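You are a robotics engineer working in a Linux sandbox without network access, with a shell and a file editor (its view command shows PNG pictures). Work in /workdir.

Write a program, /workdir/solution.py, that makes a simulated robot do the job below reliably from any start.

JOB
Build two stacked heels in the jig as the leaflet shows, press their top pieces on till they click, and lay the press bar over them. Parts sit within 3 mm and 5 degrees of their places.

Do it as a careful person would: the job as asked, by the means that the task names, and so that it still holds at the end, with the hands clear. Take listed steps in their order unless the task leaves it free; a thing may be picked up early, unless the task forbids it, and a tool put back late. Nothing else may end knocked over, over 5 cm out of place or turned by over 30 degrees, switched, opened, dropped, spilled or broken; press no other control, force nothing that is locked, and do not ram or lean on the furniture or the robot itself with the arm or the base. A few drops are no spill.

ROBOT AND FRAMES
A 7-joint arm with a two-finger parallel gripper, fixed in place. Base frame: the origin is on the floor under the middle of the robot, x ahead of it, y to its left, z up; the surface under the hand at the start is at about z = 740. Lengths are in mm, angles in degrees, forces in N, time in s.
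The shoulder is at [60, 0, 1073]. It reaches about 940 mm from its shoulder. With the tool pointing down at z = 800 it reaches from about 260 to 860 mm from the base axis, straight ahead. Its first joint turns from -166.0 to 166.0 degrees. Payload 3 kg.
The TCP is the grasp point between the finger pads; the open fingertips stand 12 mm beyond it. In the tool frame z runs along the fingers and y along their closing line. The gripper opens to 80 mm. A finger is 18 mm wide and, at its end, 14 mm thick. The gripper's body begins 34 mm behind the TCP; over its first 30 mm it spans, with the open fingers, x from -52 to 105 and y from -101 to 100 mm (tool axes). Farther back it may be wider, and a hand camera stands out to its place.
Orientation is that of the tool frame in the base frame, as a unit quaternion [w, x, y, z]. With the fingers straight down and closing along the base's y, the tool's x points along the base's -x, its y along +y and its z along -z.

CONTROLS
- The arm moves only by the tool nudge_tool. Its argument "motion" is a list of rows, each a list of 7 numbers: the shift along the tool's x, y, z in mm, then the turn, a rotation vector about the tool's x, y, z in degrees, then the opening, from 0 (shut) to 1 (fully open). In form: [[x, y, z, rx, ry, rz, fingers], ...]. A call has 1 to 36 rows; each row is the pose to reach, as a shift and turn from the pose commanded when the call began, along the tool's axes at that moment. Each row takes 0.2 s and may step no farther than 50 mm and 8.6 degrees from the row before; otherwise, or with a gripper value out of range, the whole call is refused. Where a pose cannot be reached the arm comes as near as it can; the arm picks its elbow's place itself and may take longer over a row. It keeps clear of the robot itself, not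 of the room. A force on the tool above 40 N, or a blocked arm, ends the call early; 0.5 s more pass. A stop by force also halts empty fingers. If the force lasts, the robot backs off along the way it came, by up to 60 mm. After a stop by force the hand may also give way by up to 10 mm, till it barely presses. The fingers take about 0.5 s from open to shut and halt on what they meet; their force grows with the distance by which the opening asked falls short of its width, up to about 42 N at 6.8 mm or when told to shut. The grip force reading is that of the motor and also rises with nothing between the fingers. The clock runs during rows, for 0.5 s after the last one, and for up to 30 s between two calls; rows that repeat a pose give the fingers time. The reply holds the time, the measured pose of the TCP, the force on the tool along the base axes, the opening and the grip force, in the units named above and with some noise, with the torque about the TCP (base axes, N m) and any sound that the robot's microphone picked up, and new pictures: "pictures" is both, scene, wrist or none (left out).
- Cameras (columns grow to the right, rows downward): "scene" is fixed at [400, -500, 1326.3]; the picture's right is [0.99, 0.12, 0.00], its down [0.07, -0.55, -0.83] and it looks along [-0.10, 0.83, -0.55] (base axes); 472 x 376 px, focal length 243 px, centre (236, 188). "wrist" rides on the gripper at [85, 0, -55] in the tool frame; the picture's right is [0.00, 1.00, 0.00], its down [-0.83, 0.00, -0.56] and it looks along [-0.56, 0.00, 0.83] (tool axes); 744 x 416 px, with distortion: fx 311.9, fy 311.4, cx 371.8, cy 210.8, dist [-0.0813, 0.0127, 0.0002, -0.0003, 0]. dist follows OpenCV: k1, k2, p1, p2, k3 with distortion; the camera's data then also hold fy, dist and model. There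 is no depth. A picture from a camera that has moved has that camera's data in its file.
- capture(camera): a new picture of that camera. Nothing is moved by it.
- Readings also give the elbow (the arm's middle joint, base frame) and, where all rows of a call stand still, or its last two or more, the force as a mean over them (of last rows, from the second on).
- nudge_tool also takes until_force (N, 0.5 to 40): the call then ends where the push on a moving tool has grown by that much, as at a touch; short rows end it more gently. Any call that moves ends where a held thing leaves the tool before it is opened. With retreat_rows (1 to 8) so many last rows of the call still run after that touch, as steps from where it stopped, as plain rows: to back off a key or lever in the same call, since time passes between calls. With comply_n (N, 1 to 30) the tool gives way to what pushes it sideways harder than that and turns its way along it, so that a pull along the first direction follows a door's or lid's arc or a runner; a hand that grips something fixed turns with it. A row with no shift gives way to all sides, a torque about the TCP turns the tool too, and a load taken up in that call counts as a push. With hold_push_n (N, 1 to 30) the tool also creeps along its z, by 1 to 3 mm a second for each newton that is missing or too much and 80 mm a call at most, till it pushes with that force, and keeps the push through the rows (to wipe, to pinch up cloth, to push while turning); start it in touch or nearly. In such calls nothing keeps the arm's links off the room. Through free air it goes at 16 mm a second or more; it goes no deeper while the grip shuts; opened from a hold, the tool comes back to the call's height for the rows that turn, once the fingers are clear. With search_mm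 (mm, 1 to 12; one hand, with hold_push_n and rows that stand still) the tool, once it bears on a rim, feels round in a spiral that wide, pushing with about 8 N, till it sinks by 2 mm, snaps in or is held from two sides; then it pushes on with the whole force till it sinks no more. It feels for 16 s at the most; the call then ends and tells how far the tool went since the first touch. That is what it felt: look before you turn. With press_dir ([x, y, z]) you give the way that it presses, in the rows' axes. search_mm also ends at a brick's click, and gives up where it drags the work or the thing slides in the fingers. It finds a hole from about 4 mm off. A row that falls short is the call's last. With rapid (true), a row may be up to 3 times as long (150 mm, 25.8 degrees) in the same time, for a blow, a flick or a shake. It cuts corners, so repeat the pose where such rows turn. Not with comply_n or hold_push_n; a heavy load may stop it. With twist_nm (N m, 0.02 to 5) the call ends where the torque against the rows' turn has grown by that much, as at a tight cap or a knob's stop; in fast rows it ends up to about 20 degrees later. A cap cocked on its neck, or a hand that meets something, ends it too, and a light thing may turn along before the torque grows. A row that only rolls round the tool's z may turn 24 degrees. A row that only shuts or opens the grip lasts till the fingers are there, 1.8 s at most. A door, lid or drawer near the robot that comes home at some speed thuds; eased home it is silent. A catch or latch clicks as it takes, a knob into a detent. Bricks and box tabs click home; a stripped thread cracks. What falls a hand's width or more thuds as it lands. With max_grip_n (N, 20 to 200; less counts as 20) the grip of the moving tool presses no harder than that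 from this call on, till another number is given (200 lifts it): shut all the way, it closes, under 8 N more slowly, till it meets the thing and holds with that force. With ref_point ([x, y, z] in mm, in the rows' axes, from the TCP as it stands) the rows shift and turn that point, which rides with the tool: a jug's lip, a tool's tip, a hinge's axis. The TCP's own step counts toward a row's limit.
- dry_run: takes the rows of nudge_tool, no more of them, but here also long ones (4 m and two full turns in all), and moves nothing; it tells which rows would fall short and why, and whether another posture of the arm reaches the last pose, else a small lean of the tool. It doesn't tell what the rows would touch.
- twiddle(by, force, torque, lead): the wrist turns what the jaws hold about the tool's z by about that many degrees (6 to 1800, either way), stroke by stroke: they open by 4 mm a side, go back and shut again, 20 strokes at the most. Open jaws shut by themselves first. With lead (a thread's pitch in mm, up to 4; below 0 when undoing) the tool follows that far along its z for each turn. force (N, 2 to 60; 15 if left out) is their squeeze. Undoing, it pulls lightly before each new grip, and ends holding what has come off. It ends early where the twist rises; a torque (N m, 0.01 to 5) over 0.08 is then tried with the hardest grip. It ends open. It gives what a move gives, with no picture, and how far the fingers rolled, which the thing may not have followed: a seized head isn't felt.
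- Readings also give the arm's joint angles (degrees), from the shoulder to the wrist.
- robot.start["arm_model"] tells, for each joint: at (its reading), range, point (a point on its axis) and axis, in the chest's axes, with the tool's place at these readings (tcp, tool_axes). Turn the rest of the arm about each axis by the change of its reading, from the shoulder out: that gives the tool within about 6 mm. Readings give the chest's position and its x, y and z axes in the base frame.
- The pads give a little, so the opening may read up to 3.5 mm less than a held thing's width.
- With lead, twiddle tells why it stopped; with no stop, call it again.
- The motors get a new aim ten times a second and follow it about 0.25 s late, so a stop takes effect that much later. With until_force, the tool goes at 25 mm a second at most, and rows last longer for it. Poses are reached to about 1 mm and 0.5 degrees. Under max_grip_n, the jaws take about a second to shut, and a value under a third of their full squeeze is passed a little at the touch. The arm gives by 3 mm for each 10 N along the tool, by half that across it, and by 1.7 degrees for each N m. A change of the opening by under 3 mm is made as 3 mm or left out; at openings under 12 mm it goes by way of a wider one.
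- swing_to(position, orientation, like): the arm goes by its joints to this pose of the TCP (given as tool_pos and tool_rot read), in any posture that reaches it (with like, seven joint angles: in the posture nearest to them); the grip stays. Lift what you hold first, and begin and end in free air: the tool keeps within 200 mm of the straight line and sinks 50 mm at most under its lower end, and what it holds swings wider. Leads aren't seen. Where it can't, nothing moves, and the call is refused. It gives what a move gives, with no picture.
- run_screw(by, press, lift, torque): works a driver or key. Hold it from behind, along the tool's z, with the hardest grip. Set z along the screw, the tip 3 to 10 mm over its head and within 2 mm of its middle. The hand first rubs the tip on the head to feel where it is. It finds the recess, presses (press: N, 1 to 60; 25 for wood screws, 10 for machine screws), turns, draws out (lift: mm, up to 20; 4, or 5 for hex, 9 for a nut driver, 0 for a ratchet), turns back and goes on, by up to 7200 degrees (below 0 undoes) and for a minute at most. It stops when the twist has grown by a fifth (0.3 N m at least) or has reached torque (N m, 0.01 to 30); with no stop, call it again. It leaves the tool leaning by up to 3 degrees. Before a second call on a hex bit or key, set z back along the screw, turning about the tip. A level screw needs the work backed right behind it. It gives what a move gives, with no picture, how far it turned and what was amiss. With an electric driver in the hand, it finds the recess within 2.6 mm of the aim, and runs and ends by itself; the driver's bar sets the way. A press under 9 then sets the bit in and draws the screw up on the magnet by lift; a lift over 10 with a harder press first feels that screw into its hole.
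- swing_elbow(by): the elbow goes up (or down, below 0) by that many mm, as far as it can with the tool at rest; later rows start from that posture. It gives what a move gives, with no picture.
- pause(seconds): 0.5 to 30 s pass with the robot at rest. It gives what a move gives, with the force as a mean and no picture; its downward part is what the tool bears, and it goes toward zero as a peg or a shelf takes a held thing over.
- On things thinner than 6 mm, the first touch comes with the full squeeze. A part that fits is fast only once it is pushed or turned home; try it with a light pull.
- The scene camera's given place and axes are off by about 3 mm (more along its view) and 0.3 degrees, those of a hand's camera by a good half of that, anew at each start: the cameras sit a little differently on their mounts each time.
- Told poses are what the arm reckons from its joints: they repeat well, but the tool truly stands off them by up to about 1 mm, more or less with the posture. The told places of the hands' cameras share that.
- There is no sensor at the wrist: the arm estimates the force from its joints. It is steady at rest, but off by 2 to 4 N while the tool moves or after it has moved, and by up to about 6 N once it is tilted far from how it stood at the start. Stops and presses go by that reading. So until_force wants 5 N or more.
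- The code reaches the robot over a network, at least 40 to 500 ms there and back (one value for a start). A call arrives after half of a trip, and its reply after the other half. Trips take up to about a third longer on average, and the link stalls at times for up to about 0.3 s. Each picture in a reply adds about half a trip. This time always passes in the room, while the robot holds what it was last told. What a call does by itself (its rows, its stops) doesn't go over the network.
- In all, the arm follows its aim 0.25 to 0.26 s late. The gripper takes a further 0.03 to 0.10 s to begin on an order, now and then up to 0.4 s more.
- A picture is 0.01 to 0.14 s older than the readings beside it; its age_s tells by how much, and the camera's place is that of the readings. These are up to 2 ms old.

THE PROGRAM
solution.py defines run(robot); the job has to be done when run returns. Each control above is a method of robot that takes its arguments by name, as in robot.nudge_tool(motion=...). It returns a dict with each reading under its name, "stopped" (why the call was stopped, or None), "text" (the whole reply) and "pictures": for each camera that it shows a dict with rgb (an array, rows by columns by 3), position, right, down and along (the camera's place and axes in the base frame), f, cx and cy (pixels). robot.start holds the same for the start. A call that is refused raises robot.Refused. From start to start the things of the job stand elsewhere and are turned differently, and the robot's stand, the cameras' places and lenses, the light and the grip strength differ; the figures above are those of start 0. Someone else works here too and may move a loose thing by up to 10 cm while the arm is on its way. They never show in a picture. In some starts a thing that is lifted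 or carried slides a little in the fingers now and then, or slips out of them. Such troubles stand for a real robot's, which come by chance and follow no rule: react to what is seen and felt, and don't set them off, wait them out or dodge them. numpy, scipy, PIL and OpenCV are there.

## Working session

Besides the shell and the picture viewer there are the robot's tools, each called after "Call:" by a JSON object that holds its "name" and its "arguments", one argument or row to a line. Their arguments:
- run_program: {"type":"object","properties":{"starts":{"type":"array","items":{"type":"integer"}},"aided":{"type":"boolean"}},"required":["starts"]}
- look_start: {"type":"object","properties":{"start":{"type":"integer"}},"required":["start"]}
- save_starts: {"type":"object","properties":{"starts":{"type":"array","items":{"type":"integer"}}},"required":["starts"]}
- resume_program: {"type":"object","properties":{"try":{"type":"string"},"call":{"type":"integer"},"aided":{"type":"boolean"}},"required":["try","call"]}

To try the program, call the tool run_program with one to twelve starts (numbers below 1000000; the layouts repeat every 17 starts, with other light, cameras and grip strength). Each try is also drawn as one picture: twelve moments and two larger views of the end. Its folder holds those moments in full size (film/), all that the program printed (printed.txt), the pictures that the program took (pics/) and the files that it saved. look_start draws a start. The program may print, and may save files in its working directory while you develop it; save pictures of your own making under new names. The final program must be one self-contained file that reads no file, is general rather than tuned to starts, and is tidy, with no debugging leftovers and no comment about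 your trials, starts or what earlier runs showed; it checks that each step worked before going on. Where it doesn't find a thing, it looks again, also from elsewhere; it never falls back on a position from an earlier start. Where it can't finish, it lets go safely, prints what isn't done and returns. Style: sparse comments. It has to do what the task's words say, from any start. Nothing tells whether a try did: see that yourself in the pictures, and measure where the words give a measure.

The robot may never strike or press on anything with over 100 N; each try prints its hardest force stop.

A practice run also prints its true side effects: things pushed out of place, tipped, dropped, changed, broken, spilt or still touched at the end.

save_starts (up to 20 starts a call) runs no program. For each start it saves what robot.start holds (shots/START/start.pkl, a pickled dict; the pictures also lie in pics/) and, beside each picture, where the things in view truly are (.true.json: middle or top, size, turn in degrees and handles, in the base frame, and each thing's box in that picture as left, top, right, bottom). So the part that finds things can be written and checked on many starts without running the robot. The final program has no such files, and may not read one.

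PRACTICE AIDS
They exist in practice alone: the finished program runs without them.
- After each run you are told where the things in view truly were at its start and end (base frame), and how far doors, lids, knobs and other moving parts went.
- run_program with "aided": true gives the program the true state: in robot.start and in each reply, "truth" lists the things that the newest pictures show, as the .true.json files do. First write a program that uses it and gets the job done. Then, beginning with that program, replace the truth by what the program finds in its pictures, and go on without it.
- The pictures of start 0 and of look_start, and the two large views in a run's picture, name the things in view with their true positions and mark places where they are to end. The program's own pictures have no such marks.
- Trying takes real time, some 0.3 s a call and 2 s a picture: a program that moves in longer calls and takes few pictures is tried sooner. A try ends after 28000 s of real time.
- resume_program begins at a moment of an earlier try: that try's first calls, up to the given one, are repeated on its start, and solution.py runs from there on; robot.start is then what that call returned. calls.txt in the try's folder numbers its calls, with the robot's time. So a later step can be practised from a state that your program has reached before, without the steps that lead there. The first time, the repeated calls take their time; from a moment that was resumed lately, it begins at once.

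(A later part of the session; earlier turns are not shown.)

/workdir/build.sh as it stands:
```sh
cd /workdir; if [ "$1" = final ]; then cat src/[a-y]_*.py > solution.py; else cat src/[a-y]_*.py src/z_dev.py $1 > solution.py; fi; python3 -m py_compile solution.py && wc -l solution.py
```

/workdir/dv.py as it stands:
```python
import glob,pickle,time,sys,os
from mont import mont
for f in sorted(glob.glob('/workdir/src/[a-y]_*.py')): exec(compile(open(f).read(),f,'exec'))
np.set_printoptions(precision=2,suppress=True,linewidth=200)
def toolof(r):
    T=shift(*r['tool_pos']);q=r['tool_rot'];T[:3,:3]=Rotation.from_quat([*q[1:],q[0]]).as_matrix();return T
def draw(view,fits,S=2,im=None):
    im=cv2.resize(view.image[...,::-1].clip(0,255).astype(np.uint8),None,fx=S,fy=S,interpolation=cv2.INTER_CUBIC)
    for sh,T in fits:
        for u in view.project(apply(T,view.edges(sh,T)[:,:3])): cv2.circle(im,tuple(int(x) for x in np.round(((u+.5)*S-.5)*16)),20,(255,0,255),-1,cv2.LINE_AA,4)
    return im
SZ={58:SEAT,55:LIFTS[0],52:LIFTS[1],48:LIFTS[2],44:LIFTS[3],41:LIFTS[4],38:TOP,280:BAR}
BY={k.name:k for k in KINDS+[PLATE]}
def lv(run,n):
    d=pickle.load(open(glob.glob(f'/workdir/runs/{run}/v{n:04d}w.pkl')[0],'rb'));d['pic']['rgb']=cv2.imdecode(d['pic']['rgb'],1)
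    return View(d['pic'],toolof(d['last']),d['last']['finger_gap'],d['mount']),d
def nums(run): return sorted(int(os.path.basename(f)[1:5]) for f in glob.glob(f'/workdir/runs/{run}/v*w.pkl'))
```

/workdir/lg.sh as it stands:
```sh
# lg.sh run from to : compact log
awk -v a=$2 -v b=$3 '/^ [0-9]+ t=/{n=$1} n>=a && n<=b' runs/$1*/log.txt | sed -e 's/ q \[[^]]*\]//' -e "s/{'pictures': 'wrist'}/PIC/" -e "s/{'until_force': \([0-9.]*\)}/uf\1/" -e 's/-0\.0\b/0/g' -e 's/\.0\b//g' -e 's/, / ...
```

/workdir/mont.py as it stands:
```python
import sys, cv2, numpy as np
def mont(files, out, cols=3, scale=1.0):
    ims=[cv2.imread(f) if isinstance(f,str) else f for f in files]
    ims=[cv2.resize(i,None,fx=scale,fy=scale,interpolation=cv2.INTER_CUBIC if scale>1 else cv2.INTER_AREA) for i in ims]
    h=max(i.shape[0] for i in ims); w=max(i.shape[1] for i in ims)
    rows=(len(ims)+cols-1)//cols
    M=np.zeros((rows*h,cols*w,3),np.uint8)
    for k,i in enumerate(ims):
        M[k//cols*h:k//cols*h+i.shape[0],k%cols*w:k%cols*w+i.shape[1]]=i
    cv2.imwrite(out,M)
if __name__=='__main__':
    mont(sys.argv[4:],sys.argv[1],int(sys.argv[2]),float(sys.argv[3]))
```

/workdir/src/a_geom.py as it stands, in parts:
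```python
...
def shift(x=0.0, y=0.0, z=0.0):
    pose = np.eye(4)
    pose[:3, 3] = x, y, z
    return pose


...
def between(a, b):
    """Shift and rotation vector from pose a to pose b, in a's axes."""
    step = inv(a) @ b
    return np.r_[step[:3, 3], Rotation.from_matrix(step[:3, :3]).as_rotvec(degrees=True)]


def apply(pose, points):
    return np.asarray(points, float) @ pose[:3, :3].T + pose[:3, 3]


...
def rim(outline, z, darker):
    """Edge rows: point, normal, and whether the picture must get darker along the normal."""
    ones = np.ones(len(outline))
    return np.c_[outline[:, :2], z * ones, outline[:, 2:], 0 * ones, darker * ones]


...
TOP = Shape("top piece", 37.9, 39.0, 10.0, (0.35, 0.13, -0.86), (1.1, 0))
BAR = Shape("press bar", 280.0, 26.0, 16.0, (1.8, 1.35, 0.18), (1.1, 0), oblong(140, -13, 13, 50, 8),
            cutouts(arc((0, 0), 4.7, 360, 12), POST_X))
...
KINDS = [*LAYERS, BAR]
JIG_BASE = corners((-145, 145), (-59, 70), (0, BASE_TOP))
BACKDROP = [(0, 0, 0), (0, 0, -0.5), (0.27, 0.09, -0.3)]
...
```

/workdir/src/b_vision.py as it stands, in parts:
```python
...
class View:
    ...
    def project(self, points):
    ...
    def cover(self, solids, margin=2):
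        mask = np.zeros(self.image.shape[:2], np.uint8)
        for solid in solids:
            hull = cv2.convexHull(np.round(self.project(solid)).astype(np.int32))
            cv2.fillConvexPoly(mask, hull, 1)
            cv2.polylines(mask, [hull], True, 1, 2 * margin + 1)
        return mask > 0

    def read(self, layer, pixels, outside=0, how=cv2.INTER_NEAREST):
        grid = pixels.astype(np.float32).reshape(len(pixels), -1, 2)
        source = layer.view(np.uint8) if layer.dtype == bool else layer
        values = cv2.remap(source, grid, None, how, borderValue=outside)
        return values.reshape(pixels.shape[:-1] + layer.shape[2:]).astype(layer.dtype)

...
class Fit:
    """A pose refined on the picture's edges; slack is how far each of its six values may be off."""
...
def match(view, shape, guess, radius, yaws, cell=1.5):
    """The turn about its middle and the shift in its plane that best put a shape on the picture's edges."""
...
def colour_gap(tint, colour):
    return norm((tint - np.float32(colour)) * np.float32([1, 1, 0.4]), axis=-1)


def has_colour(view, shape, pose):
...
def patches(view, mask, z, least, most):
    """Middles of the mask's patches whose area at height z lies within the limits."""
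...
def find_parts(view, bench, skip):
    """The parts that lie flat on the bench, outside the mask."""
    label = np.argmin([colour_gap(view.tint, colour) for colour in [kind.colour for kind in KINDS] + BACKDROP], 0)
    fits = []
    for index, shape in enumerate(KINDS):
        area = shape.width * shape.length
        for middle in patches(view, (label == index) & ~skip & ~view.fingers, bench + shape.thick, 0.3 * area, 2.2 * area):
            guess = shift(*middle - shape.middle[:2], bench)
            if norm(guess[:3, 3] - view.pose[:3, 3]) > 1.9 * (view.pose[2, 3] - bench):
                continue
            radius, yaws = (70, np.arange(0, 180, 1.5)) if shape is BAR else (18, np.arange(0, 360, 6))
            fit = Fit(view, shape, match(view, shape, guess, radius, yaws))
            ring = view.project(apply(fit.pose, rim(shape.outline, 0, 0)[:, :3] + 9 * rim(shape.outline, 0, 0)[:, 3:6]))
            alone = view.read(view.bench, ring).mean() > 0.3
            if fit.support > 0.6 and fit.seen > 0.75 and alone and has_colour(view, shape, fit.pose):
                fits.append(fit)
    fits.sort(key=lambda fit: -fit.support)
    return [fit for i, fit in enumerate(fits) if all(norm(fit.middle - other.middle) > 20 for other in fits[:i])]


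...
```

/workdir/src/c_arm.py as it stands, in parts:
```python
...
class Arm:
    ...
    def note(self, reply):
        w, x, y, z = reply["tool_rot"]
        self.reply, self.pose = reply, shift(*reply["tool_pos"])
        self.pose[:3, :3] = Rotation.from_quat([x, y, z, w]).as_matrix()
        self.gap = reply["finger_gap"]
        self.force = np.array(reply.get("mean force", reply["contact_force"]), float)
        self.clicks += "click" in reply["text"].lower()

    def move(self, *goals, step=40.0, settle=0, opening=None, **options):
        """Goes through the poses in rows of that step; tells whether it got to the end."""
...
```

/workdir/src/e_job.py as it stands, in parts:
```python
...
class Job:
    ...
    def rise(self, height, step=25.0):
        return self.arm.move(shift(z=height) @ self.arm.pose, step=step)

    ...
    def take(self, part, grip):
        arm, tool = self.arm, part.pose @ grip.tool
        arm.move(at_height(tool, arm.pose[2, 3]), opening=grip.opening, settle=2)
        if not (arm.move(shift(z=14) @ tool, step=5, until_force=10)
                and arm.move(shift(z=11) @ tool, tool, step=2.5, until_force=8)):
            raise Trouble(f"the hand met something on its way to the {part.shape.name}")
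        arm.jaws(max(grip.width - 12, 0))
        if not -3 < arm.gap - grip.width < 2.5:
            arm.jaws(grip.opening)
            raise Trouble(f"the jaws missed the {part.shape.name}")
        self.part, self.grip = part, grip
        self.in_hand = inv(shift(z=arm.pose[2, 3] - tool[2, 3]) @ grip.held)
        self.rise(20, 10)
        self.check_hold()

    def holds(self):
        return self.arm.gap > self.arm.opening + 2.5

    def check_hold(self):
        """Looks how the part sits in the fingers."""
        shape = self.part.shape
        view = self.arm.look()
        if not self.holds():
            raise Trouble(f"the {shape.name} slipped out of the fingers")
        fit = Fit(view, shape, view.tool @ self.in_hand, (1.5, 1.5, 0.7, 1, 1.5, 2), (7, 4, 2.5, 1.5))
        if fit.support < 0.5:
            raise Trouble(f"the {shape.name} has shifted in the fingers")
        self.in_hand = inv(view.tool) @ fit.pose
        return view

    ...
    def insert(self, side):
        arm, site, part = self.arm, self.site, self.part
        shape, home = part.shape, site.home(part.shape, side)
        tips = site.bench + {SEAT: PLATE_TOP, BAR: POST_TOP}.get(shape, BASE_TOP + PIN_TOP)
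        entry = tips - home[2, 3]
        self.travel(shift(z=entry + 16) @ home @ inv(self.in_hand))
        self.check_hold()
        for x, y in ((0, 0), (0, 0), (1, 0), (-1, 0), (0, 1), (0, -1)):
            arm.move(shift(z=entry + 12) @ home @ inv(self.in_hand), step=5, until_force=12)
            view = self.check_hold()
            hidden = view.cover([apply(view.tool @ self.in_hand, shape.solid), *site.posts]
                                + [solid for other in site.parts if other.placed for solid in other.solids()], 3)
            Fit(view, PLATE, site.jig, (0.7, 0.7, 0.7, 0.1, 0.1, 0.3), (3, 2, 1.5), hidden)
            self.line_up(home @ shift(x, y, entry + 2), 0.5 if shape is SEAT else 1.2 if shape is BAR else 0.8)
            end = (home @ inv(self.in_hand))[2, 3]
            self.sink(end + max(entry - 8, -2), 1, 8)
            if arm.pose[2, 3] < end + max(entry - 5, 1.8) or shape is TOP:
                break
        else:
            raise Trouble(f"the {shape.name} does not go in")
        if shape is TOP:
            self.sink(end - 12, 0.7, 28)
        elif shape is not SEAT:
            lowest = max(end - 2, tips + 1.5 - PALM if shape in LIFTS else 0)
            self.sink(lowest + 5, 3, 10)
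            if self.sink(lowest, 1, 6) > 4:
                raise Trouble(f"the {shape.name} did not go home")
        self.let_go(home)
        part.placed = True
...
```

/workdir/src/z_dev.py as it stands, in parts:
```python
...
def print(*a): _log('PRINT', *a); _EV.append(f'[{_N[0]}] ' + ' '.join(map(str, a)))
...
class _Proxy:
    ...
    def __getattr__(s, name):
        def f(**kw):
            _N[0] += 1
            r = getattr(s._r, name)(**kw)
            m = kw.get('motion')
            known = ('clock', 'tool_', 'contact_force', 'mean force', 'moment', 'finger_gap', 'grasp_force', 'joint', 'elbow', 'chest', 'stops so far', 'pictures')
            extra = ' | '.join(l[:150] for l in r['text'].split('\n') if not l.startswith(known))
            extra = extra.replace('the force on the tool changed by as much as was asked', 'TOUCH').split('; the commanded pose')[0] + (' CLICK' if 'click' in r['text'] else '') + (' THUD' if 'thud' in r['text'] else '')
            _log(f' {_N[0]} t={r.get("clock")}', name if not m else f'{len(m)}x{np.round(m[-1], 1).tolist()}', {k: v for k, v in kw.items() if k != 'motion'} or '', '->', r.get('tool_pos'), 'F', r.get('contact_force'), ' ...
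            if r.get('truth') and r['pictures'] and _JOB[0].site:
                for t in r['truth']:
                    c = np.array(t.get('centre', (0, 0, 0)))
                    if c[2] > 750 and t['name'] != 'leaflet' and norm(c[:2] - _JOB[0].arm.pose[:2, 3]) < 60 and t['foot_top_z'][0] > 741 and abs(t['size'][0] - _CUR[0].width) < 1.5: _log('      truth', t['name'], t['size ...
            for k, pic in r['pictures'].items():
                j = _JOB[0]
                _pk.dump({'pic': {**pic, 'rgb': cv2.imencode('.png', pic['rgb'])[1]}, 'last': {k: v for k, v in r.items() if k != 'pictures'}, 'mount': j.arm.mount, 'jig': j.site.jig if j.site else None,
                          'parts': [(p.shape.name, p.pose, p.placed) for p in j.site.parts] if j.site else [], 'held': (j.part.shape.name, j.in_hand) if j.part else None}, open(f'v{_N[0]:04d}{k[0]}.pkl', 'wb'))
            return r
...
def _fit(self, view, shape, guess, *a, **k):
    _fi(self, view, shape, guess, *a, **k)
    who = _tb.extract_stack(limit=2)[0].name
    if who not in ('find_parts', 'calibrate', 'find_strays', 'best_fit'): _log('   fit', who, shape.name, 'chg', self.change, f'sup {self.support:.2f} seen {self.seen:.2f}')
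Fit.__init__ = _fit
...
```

Call:
{"name": "run_program", "arguments": {
  "starts": [6,0,14],
  "aided": true
}}

```text
start 6: the program ran to its end; ended at 782 s after 376 calls; force stops 0; side effects: none; picture: runs/012_start6/film.png
truly, at the start (base frame, mm): heel seat middle [512.0, 445.0, 773.0], turned -97.0 degrees; heel lift middle [616.0, 402.0, 744.0], turned 140.0 degrees; heel lift middle [705.0, 187.0, 744.0], turned -55.0 degrees; heel lift middle [377.0, 177.0, 744.0], turned 1.0 degrees; heel lift middle [494.0, 156.0, 744.0], turned 24.0 degrees; heel lift middle [632.0, 274.0, 744.0], turned -12.0 degrees; heel seat middle [400.0, -291.0, 773.0], turned 36.0 degrees; heel lift middle [455.0, 19.0, 744.0], turned -146.0 degrees; heel lift middle [539.0, -557.0, 744.0], turned -98.0 degrees; heel lift middle [505.0, -197.0, 744.0], turned 127.0 degrees; heel lift middle [635.0, -306.0, 744.0], turned 80.0 degrees; heel lift middle [393.0, -192.0, 744.0], turned 166.0 degrees; press bar middle [732.0, -210.0, 748.0], turned -92.0 degrees; top piece middle [742.0, 388.0, 745.0], turned -34.0 degrees; top piece middle [732.0, 108.0, 745.0], turned -27.0 degrees
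truly, at the end (base frame, mm): heel seat middle [597.0, 58.0, 785.0], turned -91.0 degrees; heel lift middle [596.0, 59.0, 770.0], turned -91.0 degrees; heel lift middle [594.0, 59.0, 779.0], turned -91.0 degrees; heel lift middle [592.0, 59.0, 788.0], turned -91.0 degrees; heel lift middle [590.0, 59.0, 797.0], turned -91.0 degrees; heel lift middle [588.0, 59.0, 806.0], turned -92.0 degrees; heel seat middle [597.0, -59.0, 785.0], turned -89.0 degrees; heel lift middle [596.0, -58.0, 770.0], turned -89.0 degrees; heel lift middle [594.0, -59.0, 779.0], turned -89.0 degrees; heel lift middle [593.0, -59.0, 788.0], turned -89.0 degrees; heel lift middle [591.0, -59.0, 797.0], turned -89.0 degrees; heel lift middle [589.0, -59.0, 806.0], turned -89.0 degrees; press bar middle [586.0, 0.0, 830.0], turned 90.0 degrees; top piece middle [587.0, 59.0, 817.0], turned -90.0 degrees; top piece middle [587.0, -59.0, 817.0], turned -90.0 degrees; leaflet middle [951.0, -45.0, 873.0], turned -87.0 degrees
 cpu 17s

start 0: the program ran to its end; ended at 868 s after 464 calls; force stops 0; side effects: none; picture: runs/012_start0/film.png
truly, at the start (base frame, mm): heel seat middle [352.0, 509.0, 773.0], turned -132.0 degrees; heel lift middle [134.0, 492.0, 744.0], turned -42.0 degrees; heel lift middle [403.0, 721.0, 744.0], turned -55.0 degrees; heel lift middle [407.0, 576.0, 744.0], turned 34.0 degrees; heel lift middle [155.0, 633.0, 744.0], turned -61.0 degrees; heel lift middle [258.0, 558.0, 744.0], turned -90.0 degrees; heel seat middle [705.0, 274.0, 773.0], turned 99.0 degrees; heel lift middle [421.0, 366.0, 744.0], turned -64.0 degrees; heel lift middle [855.0, 70.0, 744.0], turned 0.0 degrees; heel lift middle [850.0, 319.0, 744.0], turned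 22.0 degrees; heel lift middle [817.0, 201.0, 744.0], turned 118.0 degrees; heel lift middle [627.0, 87.0, 744.0], turned -19.0 degrees; press bar middle [613.0, 481.0, 748.0], turned -44.0 degrees; top piece middle [226.0, 446.0, 745.0], turned -127.0 degrees; top piece middle [549.0, 258.0, 745.0], turned -175.0 degrees
truly, at the end (base frame, mm): heel seat middle [523.0, 464.0, 785.0], turned -45.0 degrees; heel lift middle [521.0, 463.0, 770.0], turned -45.0 degrees; heel lift middle [520.0, 462.0, 779.0], turned -45.0 degrees; heel lift middle [519.0, 461.0, 788.0], turned -45.0 degrees; heel lift middle [517.0, 459.0, 797.0], turned -45.0 degrees; heel lift middle [517.0, 457.0, 806.0], turned -46.0 degrees; heel seat middle [605.0, 381.0, 785.0], turned -44.0 degrees; heel lift middle [605.0, 380.0, 770.0], turned -44.0 degrees; heel lift middle [603.0, 378.0, 779.0], turned -45.0 degrees; heel lift middle [602.0, 378.0, 788.0], turned -44.0 degrees; heel lift middle [601.0, 376.0, 797.0], turned -44.0 degrees; heel lift middle [600.0, 375.0, 806.0], turned -44.0 degrees; press bar middle [613.0, 481.0, 748.0], turned -44.0 degrees; top piece middle [515.0, 456.0, 817.0], turned -45.0 degrees; top piece middle [598.0, 374.0, 817.0], turned -45.0 degrees
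[223] trouble: the jaws missed the red lift
[269] trouble: the cream lift has shifted in the fingers
[326] trouble: the arm was stopped on its way
[464] trouble: no press bar was found
[464] no press bar was found cpu 29s

start 14: the program ran to its end; ended at 980 s after 456 calls; force stops 0; side effects: none; picture: runs/012_start14/film.png
truly, at the start (base frame, mm): heel seat middle [692.0, 429.0, 773.0], turned -23.0 degrees; heel lift middle [555.0, 312.0, 744.0], turned 147.0 degrees; heel lift middle [727.0, 184.0, 744.0], turned -73.0 degrees; heel lift middle [604.0, 135.0, 744.0], turned -162.0 degrees; heel lift middle [437.0, 456.0, 744.0], turned 80.0 degrees; heel lift middle [759.0, -119.0, 744.0], turned -49.0 degrees; heel seat middle [851.0, -300.0, 773.0], turned -146.0 degrees; heel lift middle [769.0, -525.0, 744.0], turned 147.0 degrees; heel lift middle [376.0, -297.0, 744.0], turned 142.0 degrees; heel lift middle [394.0, -491.0, 744.0], turned -85.0 degrees; heel lift middle [763.0, -204.0, 744.0], turned 164.0 degrees; heel lift middle [685.0, -301.0, 744.0], turned -48.0 degrees; press bar middle [696.0, -114.0, 748.0], turned -89.0 degrees; top piece middle [726.0, 269.0, 745.0], turned 39.0 degrees; top piece middle [436.0, -186.0, 745.0], turned 140.0 degrees
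truly, at the end (base frame, mm): heel seat middle [597.0, 8.0, 785.0], turned -91.0 degrees; heel lift middle [595.0, 8.0, 770.0], turned -91.0 degrees; heel lift middle [594.0, 9.0, 779.0], turned -92.0 degrees; heel lift middle [592.0, 9.0, 788.0], turned -92.0 degrees; heel lift middle [590.0, 9.0, 797.0], turned -91.0 degrees; heel lift middle [588.0, 9.0, 806.0], turned -92.0 degrees; heel seat middle [596.0, -109.0, 785.0], turned -90.0 degrees; heel lift middle [594.0, -109.0, 770.0], turned -91.0 degrees; heel lift middle [593.0, -109.0, 779.0], turned -90.0 degrees; heel lift middle [592.0, -108.0, 788.0], turned -89.0 degrees; heel lift middle [590.0, -108.0, 797.0], turned -89.0 degrees; heel lift middle [588.0, -109.0, 806.0], turned -90.0 degrees; press bar middle [585.0, -49.0, 830.0], turned 90.0 degrees; top piece middle [587.0, 9.0, 817.0], turned -90.0 degrees; top piece middle [586.0, -109.0, 817.0], turned -90.0 degrees; leaflet middle [915.0, 44.0, 873.0], turned -87.0 degrees
[276] trouble: the cream lift has shifted in the fingers cpu 23s
```

```bash
cd /workdir && grep -c CLICK runs/012*/log.txt; sh lg.sh 012_start6 330 341 | grep -v CHOOSE; echo; sh lg.sh 012_start6 357 376
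```

```text
runs/012_start0/log.txt:0
runs/012_start14/log.txt:0
runs/012_start6/log.txt:0
 330 21x[0.1 0.1 14.1 0 0 0 0.3] uf28 -> [586.7 57.6 825.3] F [-2.8 1.4 5.7] g 38.6 heard: snap | row 21: TOUCH
 331 4x[0 0 0 0 0 0 0.6] -> [586.6 57.6 825.3] F [-1.6 1.2 2.3] g 48.6 
 332 4x[-0.4 -0.2 -49.8 0 0 0 0.6] -> [585.5 58 874.3] F [-1.6 0.2 0.3] g 48.6 
 333 3x[-15 0 0 0 0 0 1] -> [586.4 73 874.8] F [0.2 0.9 1.6] g 79.6 
 334 1x[0 0 0 0 0 0 1] PIC -> [586.4 72.9 874.8] F [0.1 1 1.5] g 79.6 
 truth top piece 38 [-59.15 1.8 76.85] yaw 0 tilt 0 [812 822]
 fit insert top piece chg [-0.5 -0.03 0.25 0.2 -1.4 0.35] sup 0.76 seen 1.00
FIT_PART ('top piece' 1)
 335 19x[-34.7 -144.4 43.8 0.3 0.5 118.1 0.8] -> [731.3 108.3 831.7] F [0.3 1 2.1] g 59.7 
 336 swing_elbow {'by': 100} -> [731.3 108.1 831.9] F [0.7 0.8 1.6] g 59.7 out of reach approached as far as the arm can: row 1
 337 1x[0 0 0 0 0 0 0.8] PIC -> [731.2 108.3 831.8] F [0.7 0.8 1.6] g 59.7 
 338 3x[-0.5 0.3 0 -0.1 0.3 -0.7 0.6] -> [731.7 108 831.8] F [-0.3 1 0.7] g 50.5 
 339 13x[0 0.4 63.7 0 -0.1 -0.2 0.6] uf10 -> [731.6 108.1 768] F [-2.1 0.9 2.7] g 50.5 
 340 7x[-0.1 0.3 13.9 0 -0.1 -0.2 0.6] uf8 -> [732 109.1 754] F [-0.2 0.4 1.4] g 50.5 
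 341 4x[0 0 0 0 0 0 0.3] -> [732 109.1 754] F [-0.1 0.5 1.4] g 36.9 

 357 1x[0 0 0 0 0 0 0.8] PIC -> [733.6 -144.7 925.4] F [-0.7 0.1 0.8] g 59.5 
CHOOSE_GRIP = ('press bar' ([ 732.01 -209.93 740.13 88.27 0.01]) 'cost' 4.2 'w' 26 ([ 0. 0. 15.]) -180 'lean' 0) (0.0s)
 358 4x[-65.3 0.3 -0.4 0 -0.3 0.1 0.5] -> [732.4 -210.3 925.4] F [-1.3 0.2 2.3] g 37.4 
 359 32x[1.2 0 156.3 -0.2 0.3 -0.1 0.5] uf10 -> [732.2 -209 769.6] F [-0.7 0.4 1.9] g 37.4 
 360 7x[-1 -0.2 14.5 0.2 -0.1 -0.1 0.5] uf8 -> [732.5 -210.4 754.7] F [-0.6 0.6 2.1] g 37.4 
 361 4x[0 0 0 0 0 0 0.2] -> [732.7 -210.4 754.9] F [0.1 1.1 2.3] g 25.8 
 362 2x[0.1 0 -20 0 0 0 0.2] -> [732 -210.3 774.8] F [-0.5 0.6 -1.3] g 25.8 
 363 1x[0 0 0 0 0 0 0.2] PIC -> [732.1 -210.4 774.8] F [-0.5 0.7 -1] g 25.8 
 truth press bar 280 [209.96 146.59 27.85] yaw -2 tilt 0 [760 776]
 fit check_hold press bar chg [-0.02 -0.3 -0.68 0.05 0.4 0.01] sup 1.00 seen 0.20
 364 28x[206.4 -153.2 -106.1 -1.3 0.1 178.2 0.2] -> [585.4 1.1 881.3] F [-0.1 1.1 -2.3] g 25.8 
 365 1x[0 0 0 0 0 0 0.2] PIC -> [585.8 0.1 881.5] F [-0.7 0.8 -2.5] g 25.8 
 truth press bar 280 [ -0.15 0.75 133.85] yaw 180 tilt 0 [866 883]
 fit check_hold press bar chg [ 0.01 0.11 -0.39 -0. -0.23 -0.01] sup 1.00 seen 0.20
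 366 1x[0.2 0.3 2.5 0.2 -0.4 -0.2 0.2] uf12 -> [584.6 0.3 878.6] F [-1.5 1.1 -2.4] g 25.8 
 367 1x[0 0 0 0 0 0 0.2] PIC -> [585 0 879] F [-1.6 0.8 -2.3] g 25.8 
 truth press bar 280 [ -0.16 -0.25 131.85] yaw 180 tilt 0 [864 880]
 fit check_hold press bar chg [-0. 0.08 -0.21 -0. 0.01 0.02] sup 0.93 seen 0.20
 fit insert jig chg [0. 0. 0. 0. 0. 0.] sup 0.00 seen 0.00
 368 4x[0.1 -0.4 9.8 -0.1 -0.1 0.3 0.2] uf8 -> [585.1 0.1 869.1] F [-1.6 0.5 -1.6] g 25.8 
 369 10x[0 0 9.9 0 0 0 0.2] uf8 -> [585.1 -0.3 859.1] F [-0.8 0.4 -2.1] g 25.8 
 370 7x[-0.1 0 18.9 0 0 0 0.2] uf10 -> [585.1 -0.4 840] F [-0.4 0.7 -1.4] g 25.8 
 371 5x[0 0 4.8 0 0 0 0.2] uf6 -> [585.5 -0.3 836.5] F [-1.8 1.3 1] g 25.8 
 372 4x[0 0 0 0 0 0 0.4] -> [585.8 0 835.3] F [-1.7 1 1.7] g 34.8 
 373 3x[0.2 0 -39.9 0 0 0 0.4] -> [585.1 0.4 875.6] F [-0.4 0.5 0.2] g 34.8 
 374 3x[-15 0 0 0 0 0 1] -> [585 14.7 875.4] F [0 0 2.1] g 79.6 
 375 1x[0 0 0 0 0 0 1] PIC -> [585 14.7 875.4] F [0 0 2] g 79.6 
 truth press bar 280 [-0.15 0.75 89.85] yaw 180 tilt 0 [822 838]
 fit insert press bar chg [-0.53 0.32 -0.1 -0.06 -0.09 0.06] sup 0.95 seen 0.67
 376 4x[0.5 0 -80 0 0 0 1] -> [584.9 14.6 955] F [0.2 0.3 1.4] g 79.6 
```

View /workdir/runs/012_start6/film.png

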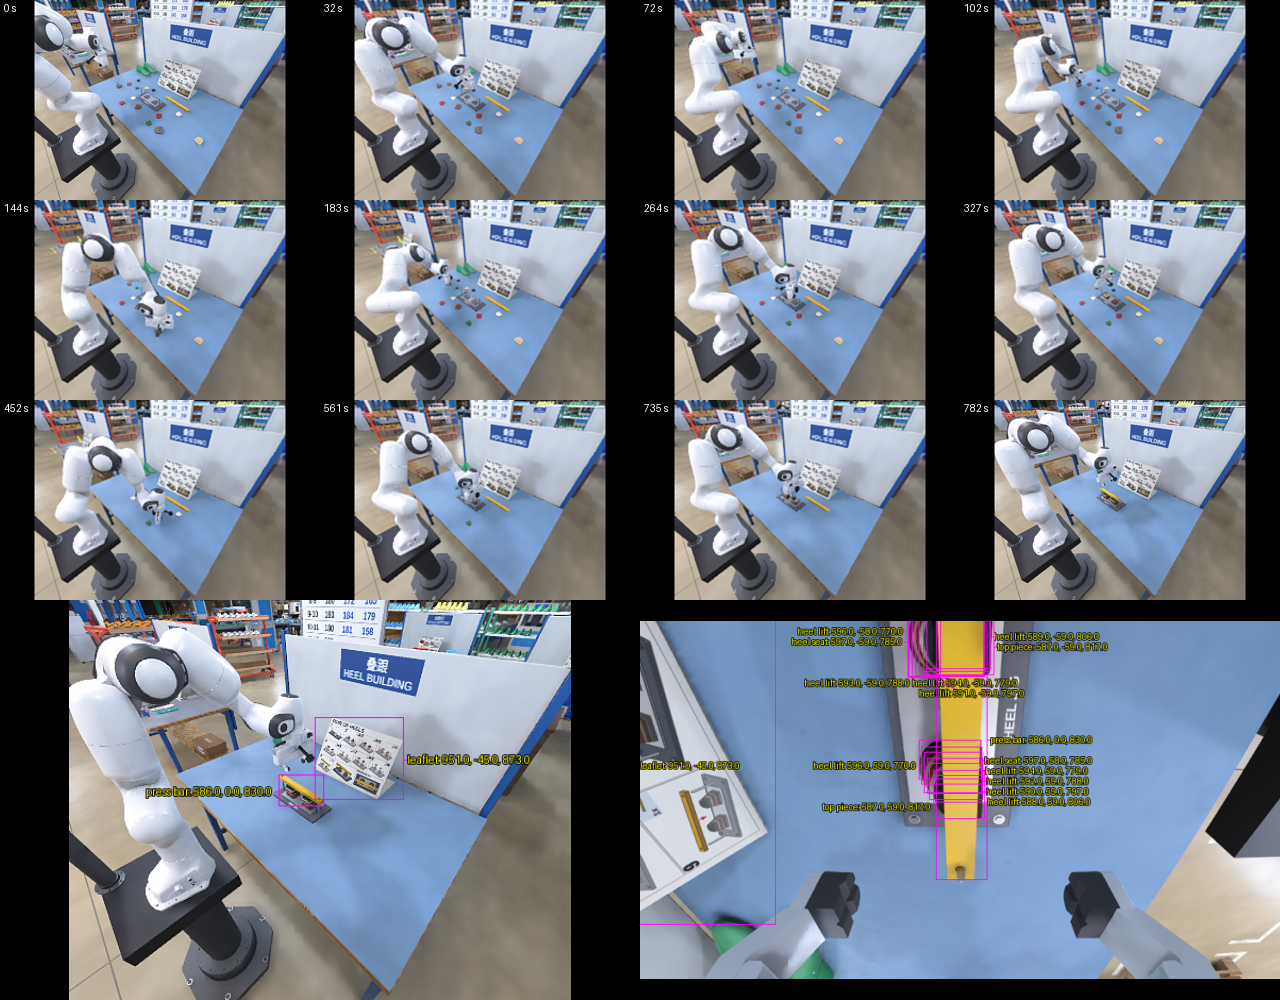

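```bash
cd /workdir && grep -h -o "heard: .*" runs/012*/log.txt; sh lg.sh 012_start0 265 275 | grep -v CHOOSE; echo; sh lg.sh 012_start0 323 331| grep -v CHOOSE; echo;  sh lg.sh 012_start14 272 277| grep -v CHOOSE; python3 - <<'E'
from dv import *
ims=[]
for r,n in (('012_start0',269),('012_start14',276),('012_start0',330),('012_start0',4)):
    v,d=lv(r,n)
    fs=[(BY[nm],T) for nm,T,pl in d['parts'] if not d['held'] and not pl]
    if d['held']: fs.append((BY[d['held'][0]],v.tool@d['held'][1]))
    ims.append(draw(v,fs,1))
mont(ims,'m1.png',2,1)
E
```

```text
heard: snap | stopped in row 20: TOUCH
heard: snap
heard: snap | stopped in row 21: TOUCH
heard: snap | stopped in row 22: TOUCH
heard: snap | stopped in row 21: TOUCH
heard: snap | stopped in row 19: TOUCH
 265 13x[0.4 0.9 63.8 -0.1 0.3 0.1 0.7] uf10 -> [154.3 632.2 769.2] F [-0.3 0.4 2.2] g 59.9 
 266 7x[0.3 -0.4 14.5 0.1 -0.2 0.1 0.7] uf8 -> [154.3 631.6 754.2] F [-0.5 2.6 2.2] g 59.9 
 267 4x[0 0 0 0 0 0 0.4] -> [154.3 631.6 754.2] F [-0.6 2.6 2.2] g 45.4 
 268 2x[0 0 -20 0 0 0 0.4] -> [154.8 631.5 774.3] F [-1.6 2.4 -0.8] g 44.9 
 269 1x[0 0 0 0 0 0 0.4] PIC -> [154.7 631.7 774.4] F [-1.5 2.3 -0.7] g 44.9 
 truth heel lift 44 [-435.7 -130.14 22.24] yaw -16.9 tilt 1 [758 767]
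 fit check_hold cream lift chg [-1.77 -0.35 0.07 -0.27 -2. -0.07] sup 0.19 seen 0.71
PRINT trouble: the cream lift has shifted in the fingers
 270 7x[-0.1 0.1 -66.4 0 0 0 0.4] -> [154.1 631.2 840.9] F [-1.6 2.2 -3] g 44.9 
PARKING_PLACE = [149.51 628.73 740.76 -61.44 0. ] (0.1s)
 271 5x[0.1 0 50 0.1 0.1 0 0.4] -> [154.5 632 790.7] F [-1.1 1.2 -0.6] g 44.9 
 272 7x[0.6 0.8 31.5 -0.1 0.2 0 0.4] uf8 -> [154.1 630.6 758.9] F [0.5 1.3 0.5] g 44.9 
 273 7x[-0.5 -0.3 6.2 -0.1 0.1 0 0.4] uf5 -> [154.3 630.6 756.5] F [0.8 0.6 1.7] g 44.9 row 7: TOUCH
 274 4x[0 0 0 0 0 0 0.7] -> [154.3 630.6 756.5] F [0.8 0.8 1.2] g 55 
 275 2x[0.4 0.1 -45 0 0 0 0.7] -> [153.8 630.4 801.2] F [0.1 1.3 -2.2] g 55 

 323 4x[0 0 0 0 0 0 0.4] -> [259 557.4 754.7] F [-0.8 2 -0.3] g 41.3 
 324 3x[0 0.1 -20 0 0 0 0.4] -> [259.2 556.7 775] F [0.8 -1.3 -1.6] g 41.3 
 325 1x[0 0 0 0 0 0 0.4] PIC -> [259.1 556.9 774.9] F [0.7 -1.3 -1.6] g 41.3 
 truth heel lift 41 [-310.56 -108.1 24.24] yaw -44.9 tilt 0 [760 769]
 fit check_hold green lift chg [ 0.31 -0.17 -0.42 -0.09 0.1 0.6 ] sup 0.91 seen 0.72
 326 12x[99.6 -256.9 -106 0.3 0.1 -44.3 0.4] -> [506.5 464.1 880.1] F [-0.8 1.9 0.1] g 31 row 12: the held thing left the tool
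PRINT trouble: the arm was stopped on its way
 327 4x[0 0 0 0 0 0 0.6] -> [506.2 464.3 880] F [-0.7 2.1 0.3] g 52 
 328 1x[0 0 0 0 0 0 0.6] -> [506.2 464.3 880] F [-0.7 2.1 0.3] g 52 
 329 17x[2 20.3 -59.9 -13.5 14.2 85.8 1] -> [493.1 448.7 940.7] F [-0.5 2.9 -2] g 80 
 330 1x[0 0 0 0 0 0 1] PIC -> [493.1 448.9 940.4] F [-0.4 3.1 -2.1] g 80 
 331 8x[37.5 -0.8 109.6 3.4 -17.8 -21.5 0.8] -> [445 398.3 847.4] F [0.6 0.8 0.1] g 60 

 272 4x[0 0 0 0 0 0 0.4] -> [439.3 458.9 754.3] F [3 -1.7 0.9] g 45.2 
 273 2x[0 0.2 -20 0 0 0 0.4] -> [438.2 458 773.6] F [-0.6 -2.5 -2.2] g 45.2 
 274 1x[0 0 0 0 0 0 0.4] PIC -> [438.4 458.3 773.5] F [-0.8 -2.3 -1.9] g 45.2 
 truth heel lift 44 [-507.97 -147.72 24.11] yaw 140 tilt 0 [759 768]
 fit check_hold cream lift chg [-0.17 -0.11 -0.27 0.32 0.13 0.51] sup 0.94 seen 0.73
 275 22x[-248.8 405.7 -77.4 0 -0.9 140.7 0.4] -> [590.6 7.5 853.9] F [0.4 -1.1 -0.3] g 45.2 
 276 1x[0 0 0 0 0 0 0.4] PIC -> [591 8 854] F [0.5 -1.5 -0.7] g 45.2 
 truth heel lift 44 [-55.98 6.32 101.11] yaw -1 tilt 2 [836 847]
 fit check_hold cream lift chg [-0.68 -0.86 0.04 -0.29 -1.16 -1.55] sup 0.23 seen 0.74
PRINT trouble: the cream lift has shifted in the fingers
 277 1x[0 0 0 0 0 0 0.4] -> [591 8 854] F [0.6 -1.5 -0.7] g 45.2 
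PARKING_PLACE = [505.54 128.19 739.89 -89.97 0. ] (0.1s)
```

View /workdir/m1.png

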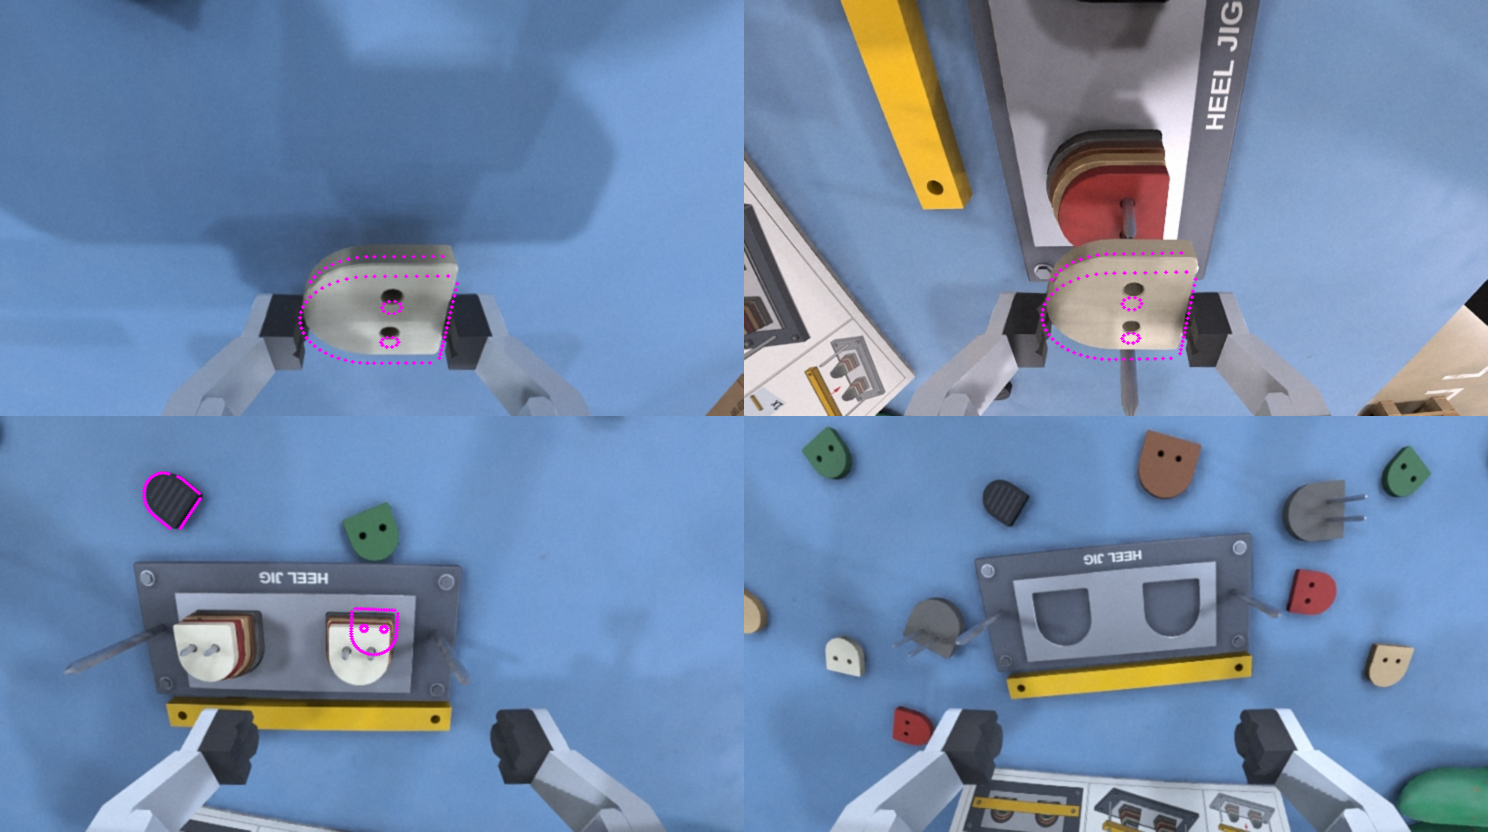

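```bash
cd /workdir && grep -B1 swing_elbow runs/012_start14/log.txt | grep -o -E "(swing_elbow|q \[.*)" | tr '\n' ' ' | cut -c1-1500; echo; grep -c swing_elbow runs/012*/log.txt; python3 - <<'E'
from dv import *
r='012_start0'
for n in nums(r):
    v,d=lv(r,n)
    if d['jig'] is None or n>40: continue
    jig=d['jig']
    skip=v.cover([apply(jig,JIG_BASE)])
    label = np.argmin([colour_gap(v.tint, colour) for colour in [kind.colour for kind in KINDS] + BACKDROP], 0)
    area=280*26
    for m in patches(v,(label==7)&~skip&~v.fingers,756,.3*area,2.2*area):
        guess=shift(*m,jig[2,3]);f=Fit(v,BAR,match(v,BAR,guess,70,np.arange(0,180,1.5)))
        shape=BAR
        ring = v.project(apply(f.pose, rim(shape.outline, 0, 0)[:, :3] + 9 * rim(shape.outline, 0, 0)[:, 3:6]))
        print(n,m,f.middle,f.support,f.seen,v.read(v.bench, ring).mean(),has_colour(v,BAR,f.pose))
    px=v.project(np.array([[613.,481,756]]));print(n,px,v.read(v.tint,px))
E
```

```text
q [61, 30, -28, 119, 24, 35, 48]  swing_elbow q [53, 28, -21, 119, 18, 34, 52] out of reach, approached as far as the arm can: row 1 q [1, 40, 16, 98, -15, 43, -81]  swing_elbow q [1, 40, 16, 98, -15, 43, -81] out of reach, approached as far as the arm can: row 1 q [48, 22, -33, 124, 19, 37, 73]  swing_elbow q [37, 20, -22, 125, 12, 36, 78] out of reach, approached as far as the arm can: row 1 q [-24, 33, -31, 116, 28, 37, 10]  swing_elbow q [-31, 31, -23, 116, 21, 35, 14] out of reach, approached as far as the arm can: row 1 q [31, 29, 18, 118, -16, 34, -18]  swing_elbow q [31, 29, 18, 118, -16, 34, -18] out of reach, approached as far as the arm can: row 1 q [5, 40, 45, 115, -42, 42, -152]  swing_elbow q [26, 31, 23, 117, -20, 35, -166] out of reach, approached as far as the arm can: row 1 q [7, 47, -21, 87, 20, 48,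 -62]  swing_elbow q [1, 45, -14, 88, 13, 47, -57] out of reach, approached as far as the arm can: row 1 q [-3, 46, -26, 91, 25, 48, 8]  swing_elbow q [-7, 44, -21, 91, 20, 47, 11] out of reach, approached as far as the arm can: row 1 q [0, 51, 29, 83, -28, 52, -180]  swing_elbow q [20, 46, 1, 84, -1, 48, -195] out of reach, approached as far as the arm can: row 1 q [7, 35, -32, 95, 22, 54, -123]  swing_elbow q [0, 33, -23, 96, 15, 53, -119] out of reach, approached as far as the arm can: row 1 q [36, 44, -55, 98, 41, 60, 56]  swing_elbow q [16, 32, -29, 99, 18, 52, 68] out of reach, approached as far as the arm can: row 1 

runs/012_start0/log.txt:9
runs/012_start14/log.txt:11
runs/012_start6/log.txt:7
16 [669.09 419.22] [611.54 478.79 756.75] 0.7333333333333333 0.47368421052631576 0.08620689655172414 True
16 [[512.27 361.22]] [[ 0.36  0.16 -0.62]]
18 [[753.86 236.89]] [[0. 0. 0.]]
20 [[886.36  12.92]] [[0. 0. 0.]]
22 [636.76 453.1 ] [612.66 479.59 756.76] 1.0 0.7261146496815286 0.07758620689655173 True
22 [[684.91 159.91]] [[1.66 1.21 0.13]]
24 [614.53 475.73] [612.78 479.75 756.74] 1.0 1.0 0.07758620689655173 True
24 [[488.21 231.82]] [[1.88 1.43 0.21]]
26 [612.43 477.63] [612.11 479.72 756.74] 1.0 1.0 0.06896551724137931 True
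26 [[280.66 239.04]] [[1.95 1.51 0.21]]
28 [600.51 488.9 ] [611.88 479.8  756.76] 1.0 0.7571428571428571 0.08620689655172414 True
28 [[ 80.08 172.53]] [[1.85 1.4  0.03]]
30 [[-115.81   38.62]] [[0. 0. 0.]]
32 [[  7.02 250.55]] [[1.87 1.41 0.22]]
34 [569.09 519.01] [504.82 583.81 756.76] 0.35978835978835977 0.9947368421052631 0.47413793103448276 False
34 [[251.9  364.82]] [[1.87 1.43 0.23]]
36 [920.15 489.29] [972.65 441.32 756.75] 0.4946236559139785 0.6283783783783784 0.09482758620689655 False
36 [636.72 450.04] [610.98 479.9  756.75] 0.703125 0.6736842105263158 0.07758620689655173 True
36 [[141.75 319.23]] [[1.78 1.34 0.24]]
```

```bash
cd /workdir && python3 - <<'E'
s=open('src/b_vision.py').read()
s=s.replace("""            ring = view.project(apply(fit.pose, rim(shape.outline, 0, 0)[:, :3] + 9 * rim(shape.outline, 0, 0)[:, 3:6]))
            alone = view.read(view.bench, ring).mean() > 0.3
            if fit.support > 0.6 and fit.seen > 0.75 and alone and has_colour(view, shape, fit.pose):""","""            brim = rim(shape.outline, shape.thick, False)
            beside = view.project(apply(fit.pose, np.vstack([brim[:, :3] + k * brim[:, 3:6] for k in (10, 20)])))
            on_bench = view.read(view.bench, beside).mean() > 0.2
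            if fit.support > 0.6 and fit.seen > 0.75 and on_bench and has_colour(view, shape, fit.pose):""")
open('src/b_vision.py','w').write(s)
s=open('src/e_job.py').read()
s=s.replace("""        fit = Fit(view, shape, view.tool @ self.in_hand, (1.5, 1.5, 0.7, 1, 1.5, 2), (7, 4, 2.5, 1.5))
        if fit.support < 0.5:""","""        guess = view.tool @ self.in_hand
        fit = Fit(view, shape, guess, (1.5, 1.5, 0.7, 1, 1.5, 2), (7, 4, 2.5, 1.5))
        if fit.support < 0.75:
            guess = match(view, shape, guess, 14, range(-15, 16, 3), 1.0)
            fit = max(fit, Fit(view, shape, guess, (2, 2, 2, 2, 5, 3), (9, 7, 4, 2.5, 1.5)), key=lambda fit: fit.support)
        if fit.support < 0.5:""")
s=s.replace("""        self.check_hold()
        for x, y in ((0, 0), (0, 0), (1, 0), (-1, 0), (0, 1), (0, -1)):
            arm.move(shift(z=entry + 12) @ home @ inv(self.in_hand), step=5, until_force=12)
""","""        for x, y in ((0, 0), (0, 0), (1, 0), (-1, 0), (0, 1), (0, -1)):
""")
s=s.replace("""or shape is TOP:
                break
""","""or shape is TOP:
                break
            print("blocked", shape.name, round(arm.pose[2, 3] - end - entry, 1))
            self.rise(12, 5)
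""")
open('src/e_job.py','w').write(s)
s=open('src/c_arm.py').read()
s=s.replace('''self.clicks += "click" in reply["text"].lower()''','''self.clicks += "snap" in reply["text"] or "click" in reply["text"]''')
open('src/c_arm.py','w').write(s)
s=open('src/z_dev.py').read()
s=s.replace("    if who not in (","    if who == 'check_hold' and len(a[1]) == 5 and norm(between(view.tool @ _JOB[0].in_hand, self.pose)[:3]) > 1.5: print('slide', shape.name, between(view.tool @ _JOB[0].in_hand, self.pose).round(1).tolist(), round(self.support, 2))\n    if who not in (")
s=s.replace("            for k, pic in r['pictures'].items():","            if 'left the tool' in r['text']: print('SLIP', _JOB[0].part.shape.name, apply(inv(_JOB[0].site.jig), r['tool_pos']).round())\n            for k, pic in r['pictures'].items():")
s=s.replace("f'cpu {","f'clicks {_JOB[0].arm.clicks} cpu {")
open('src/z_dev.py','w').write(s)
E
sh build.sh
```

```text
1065 solution.py
```

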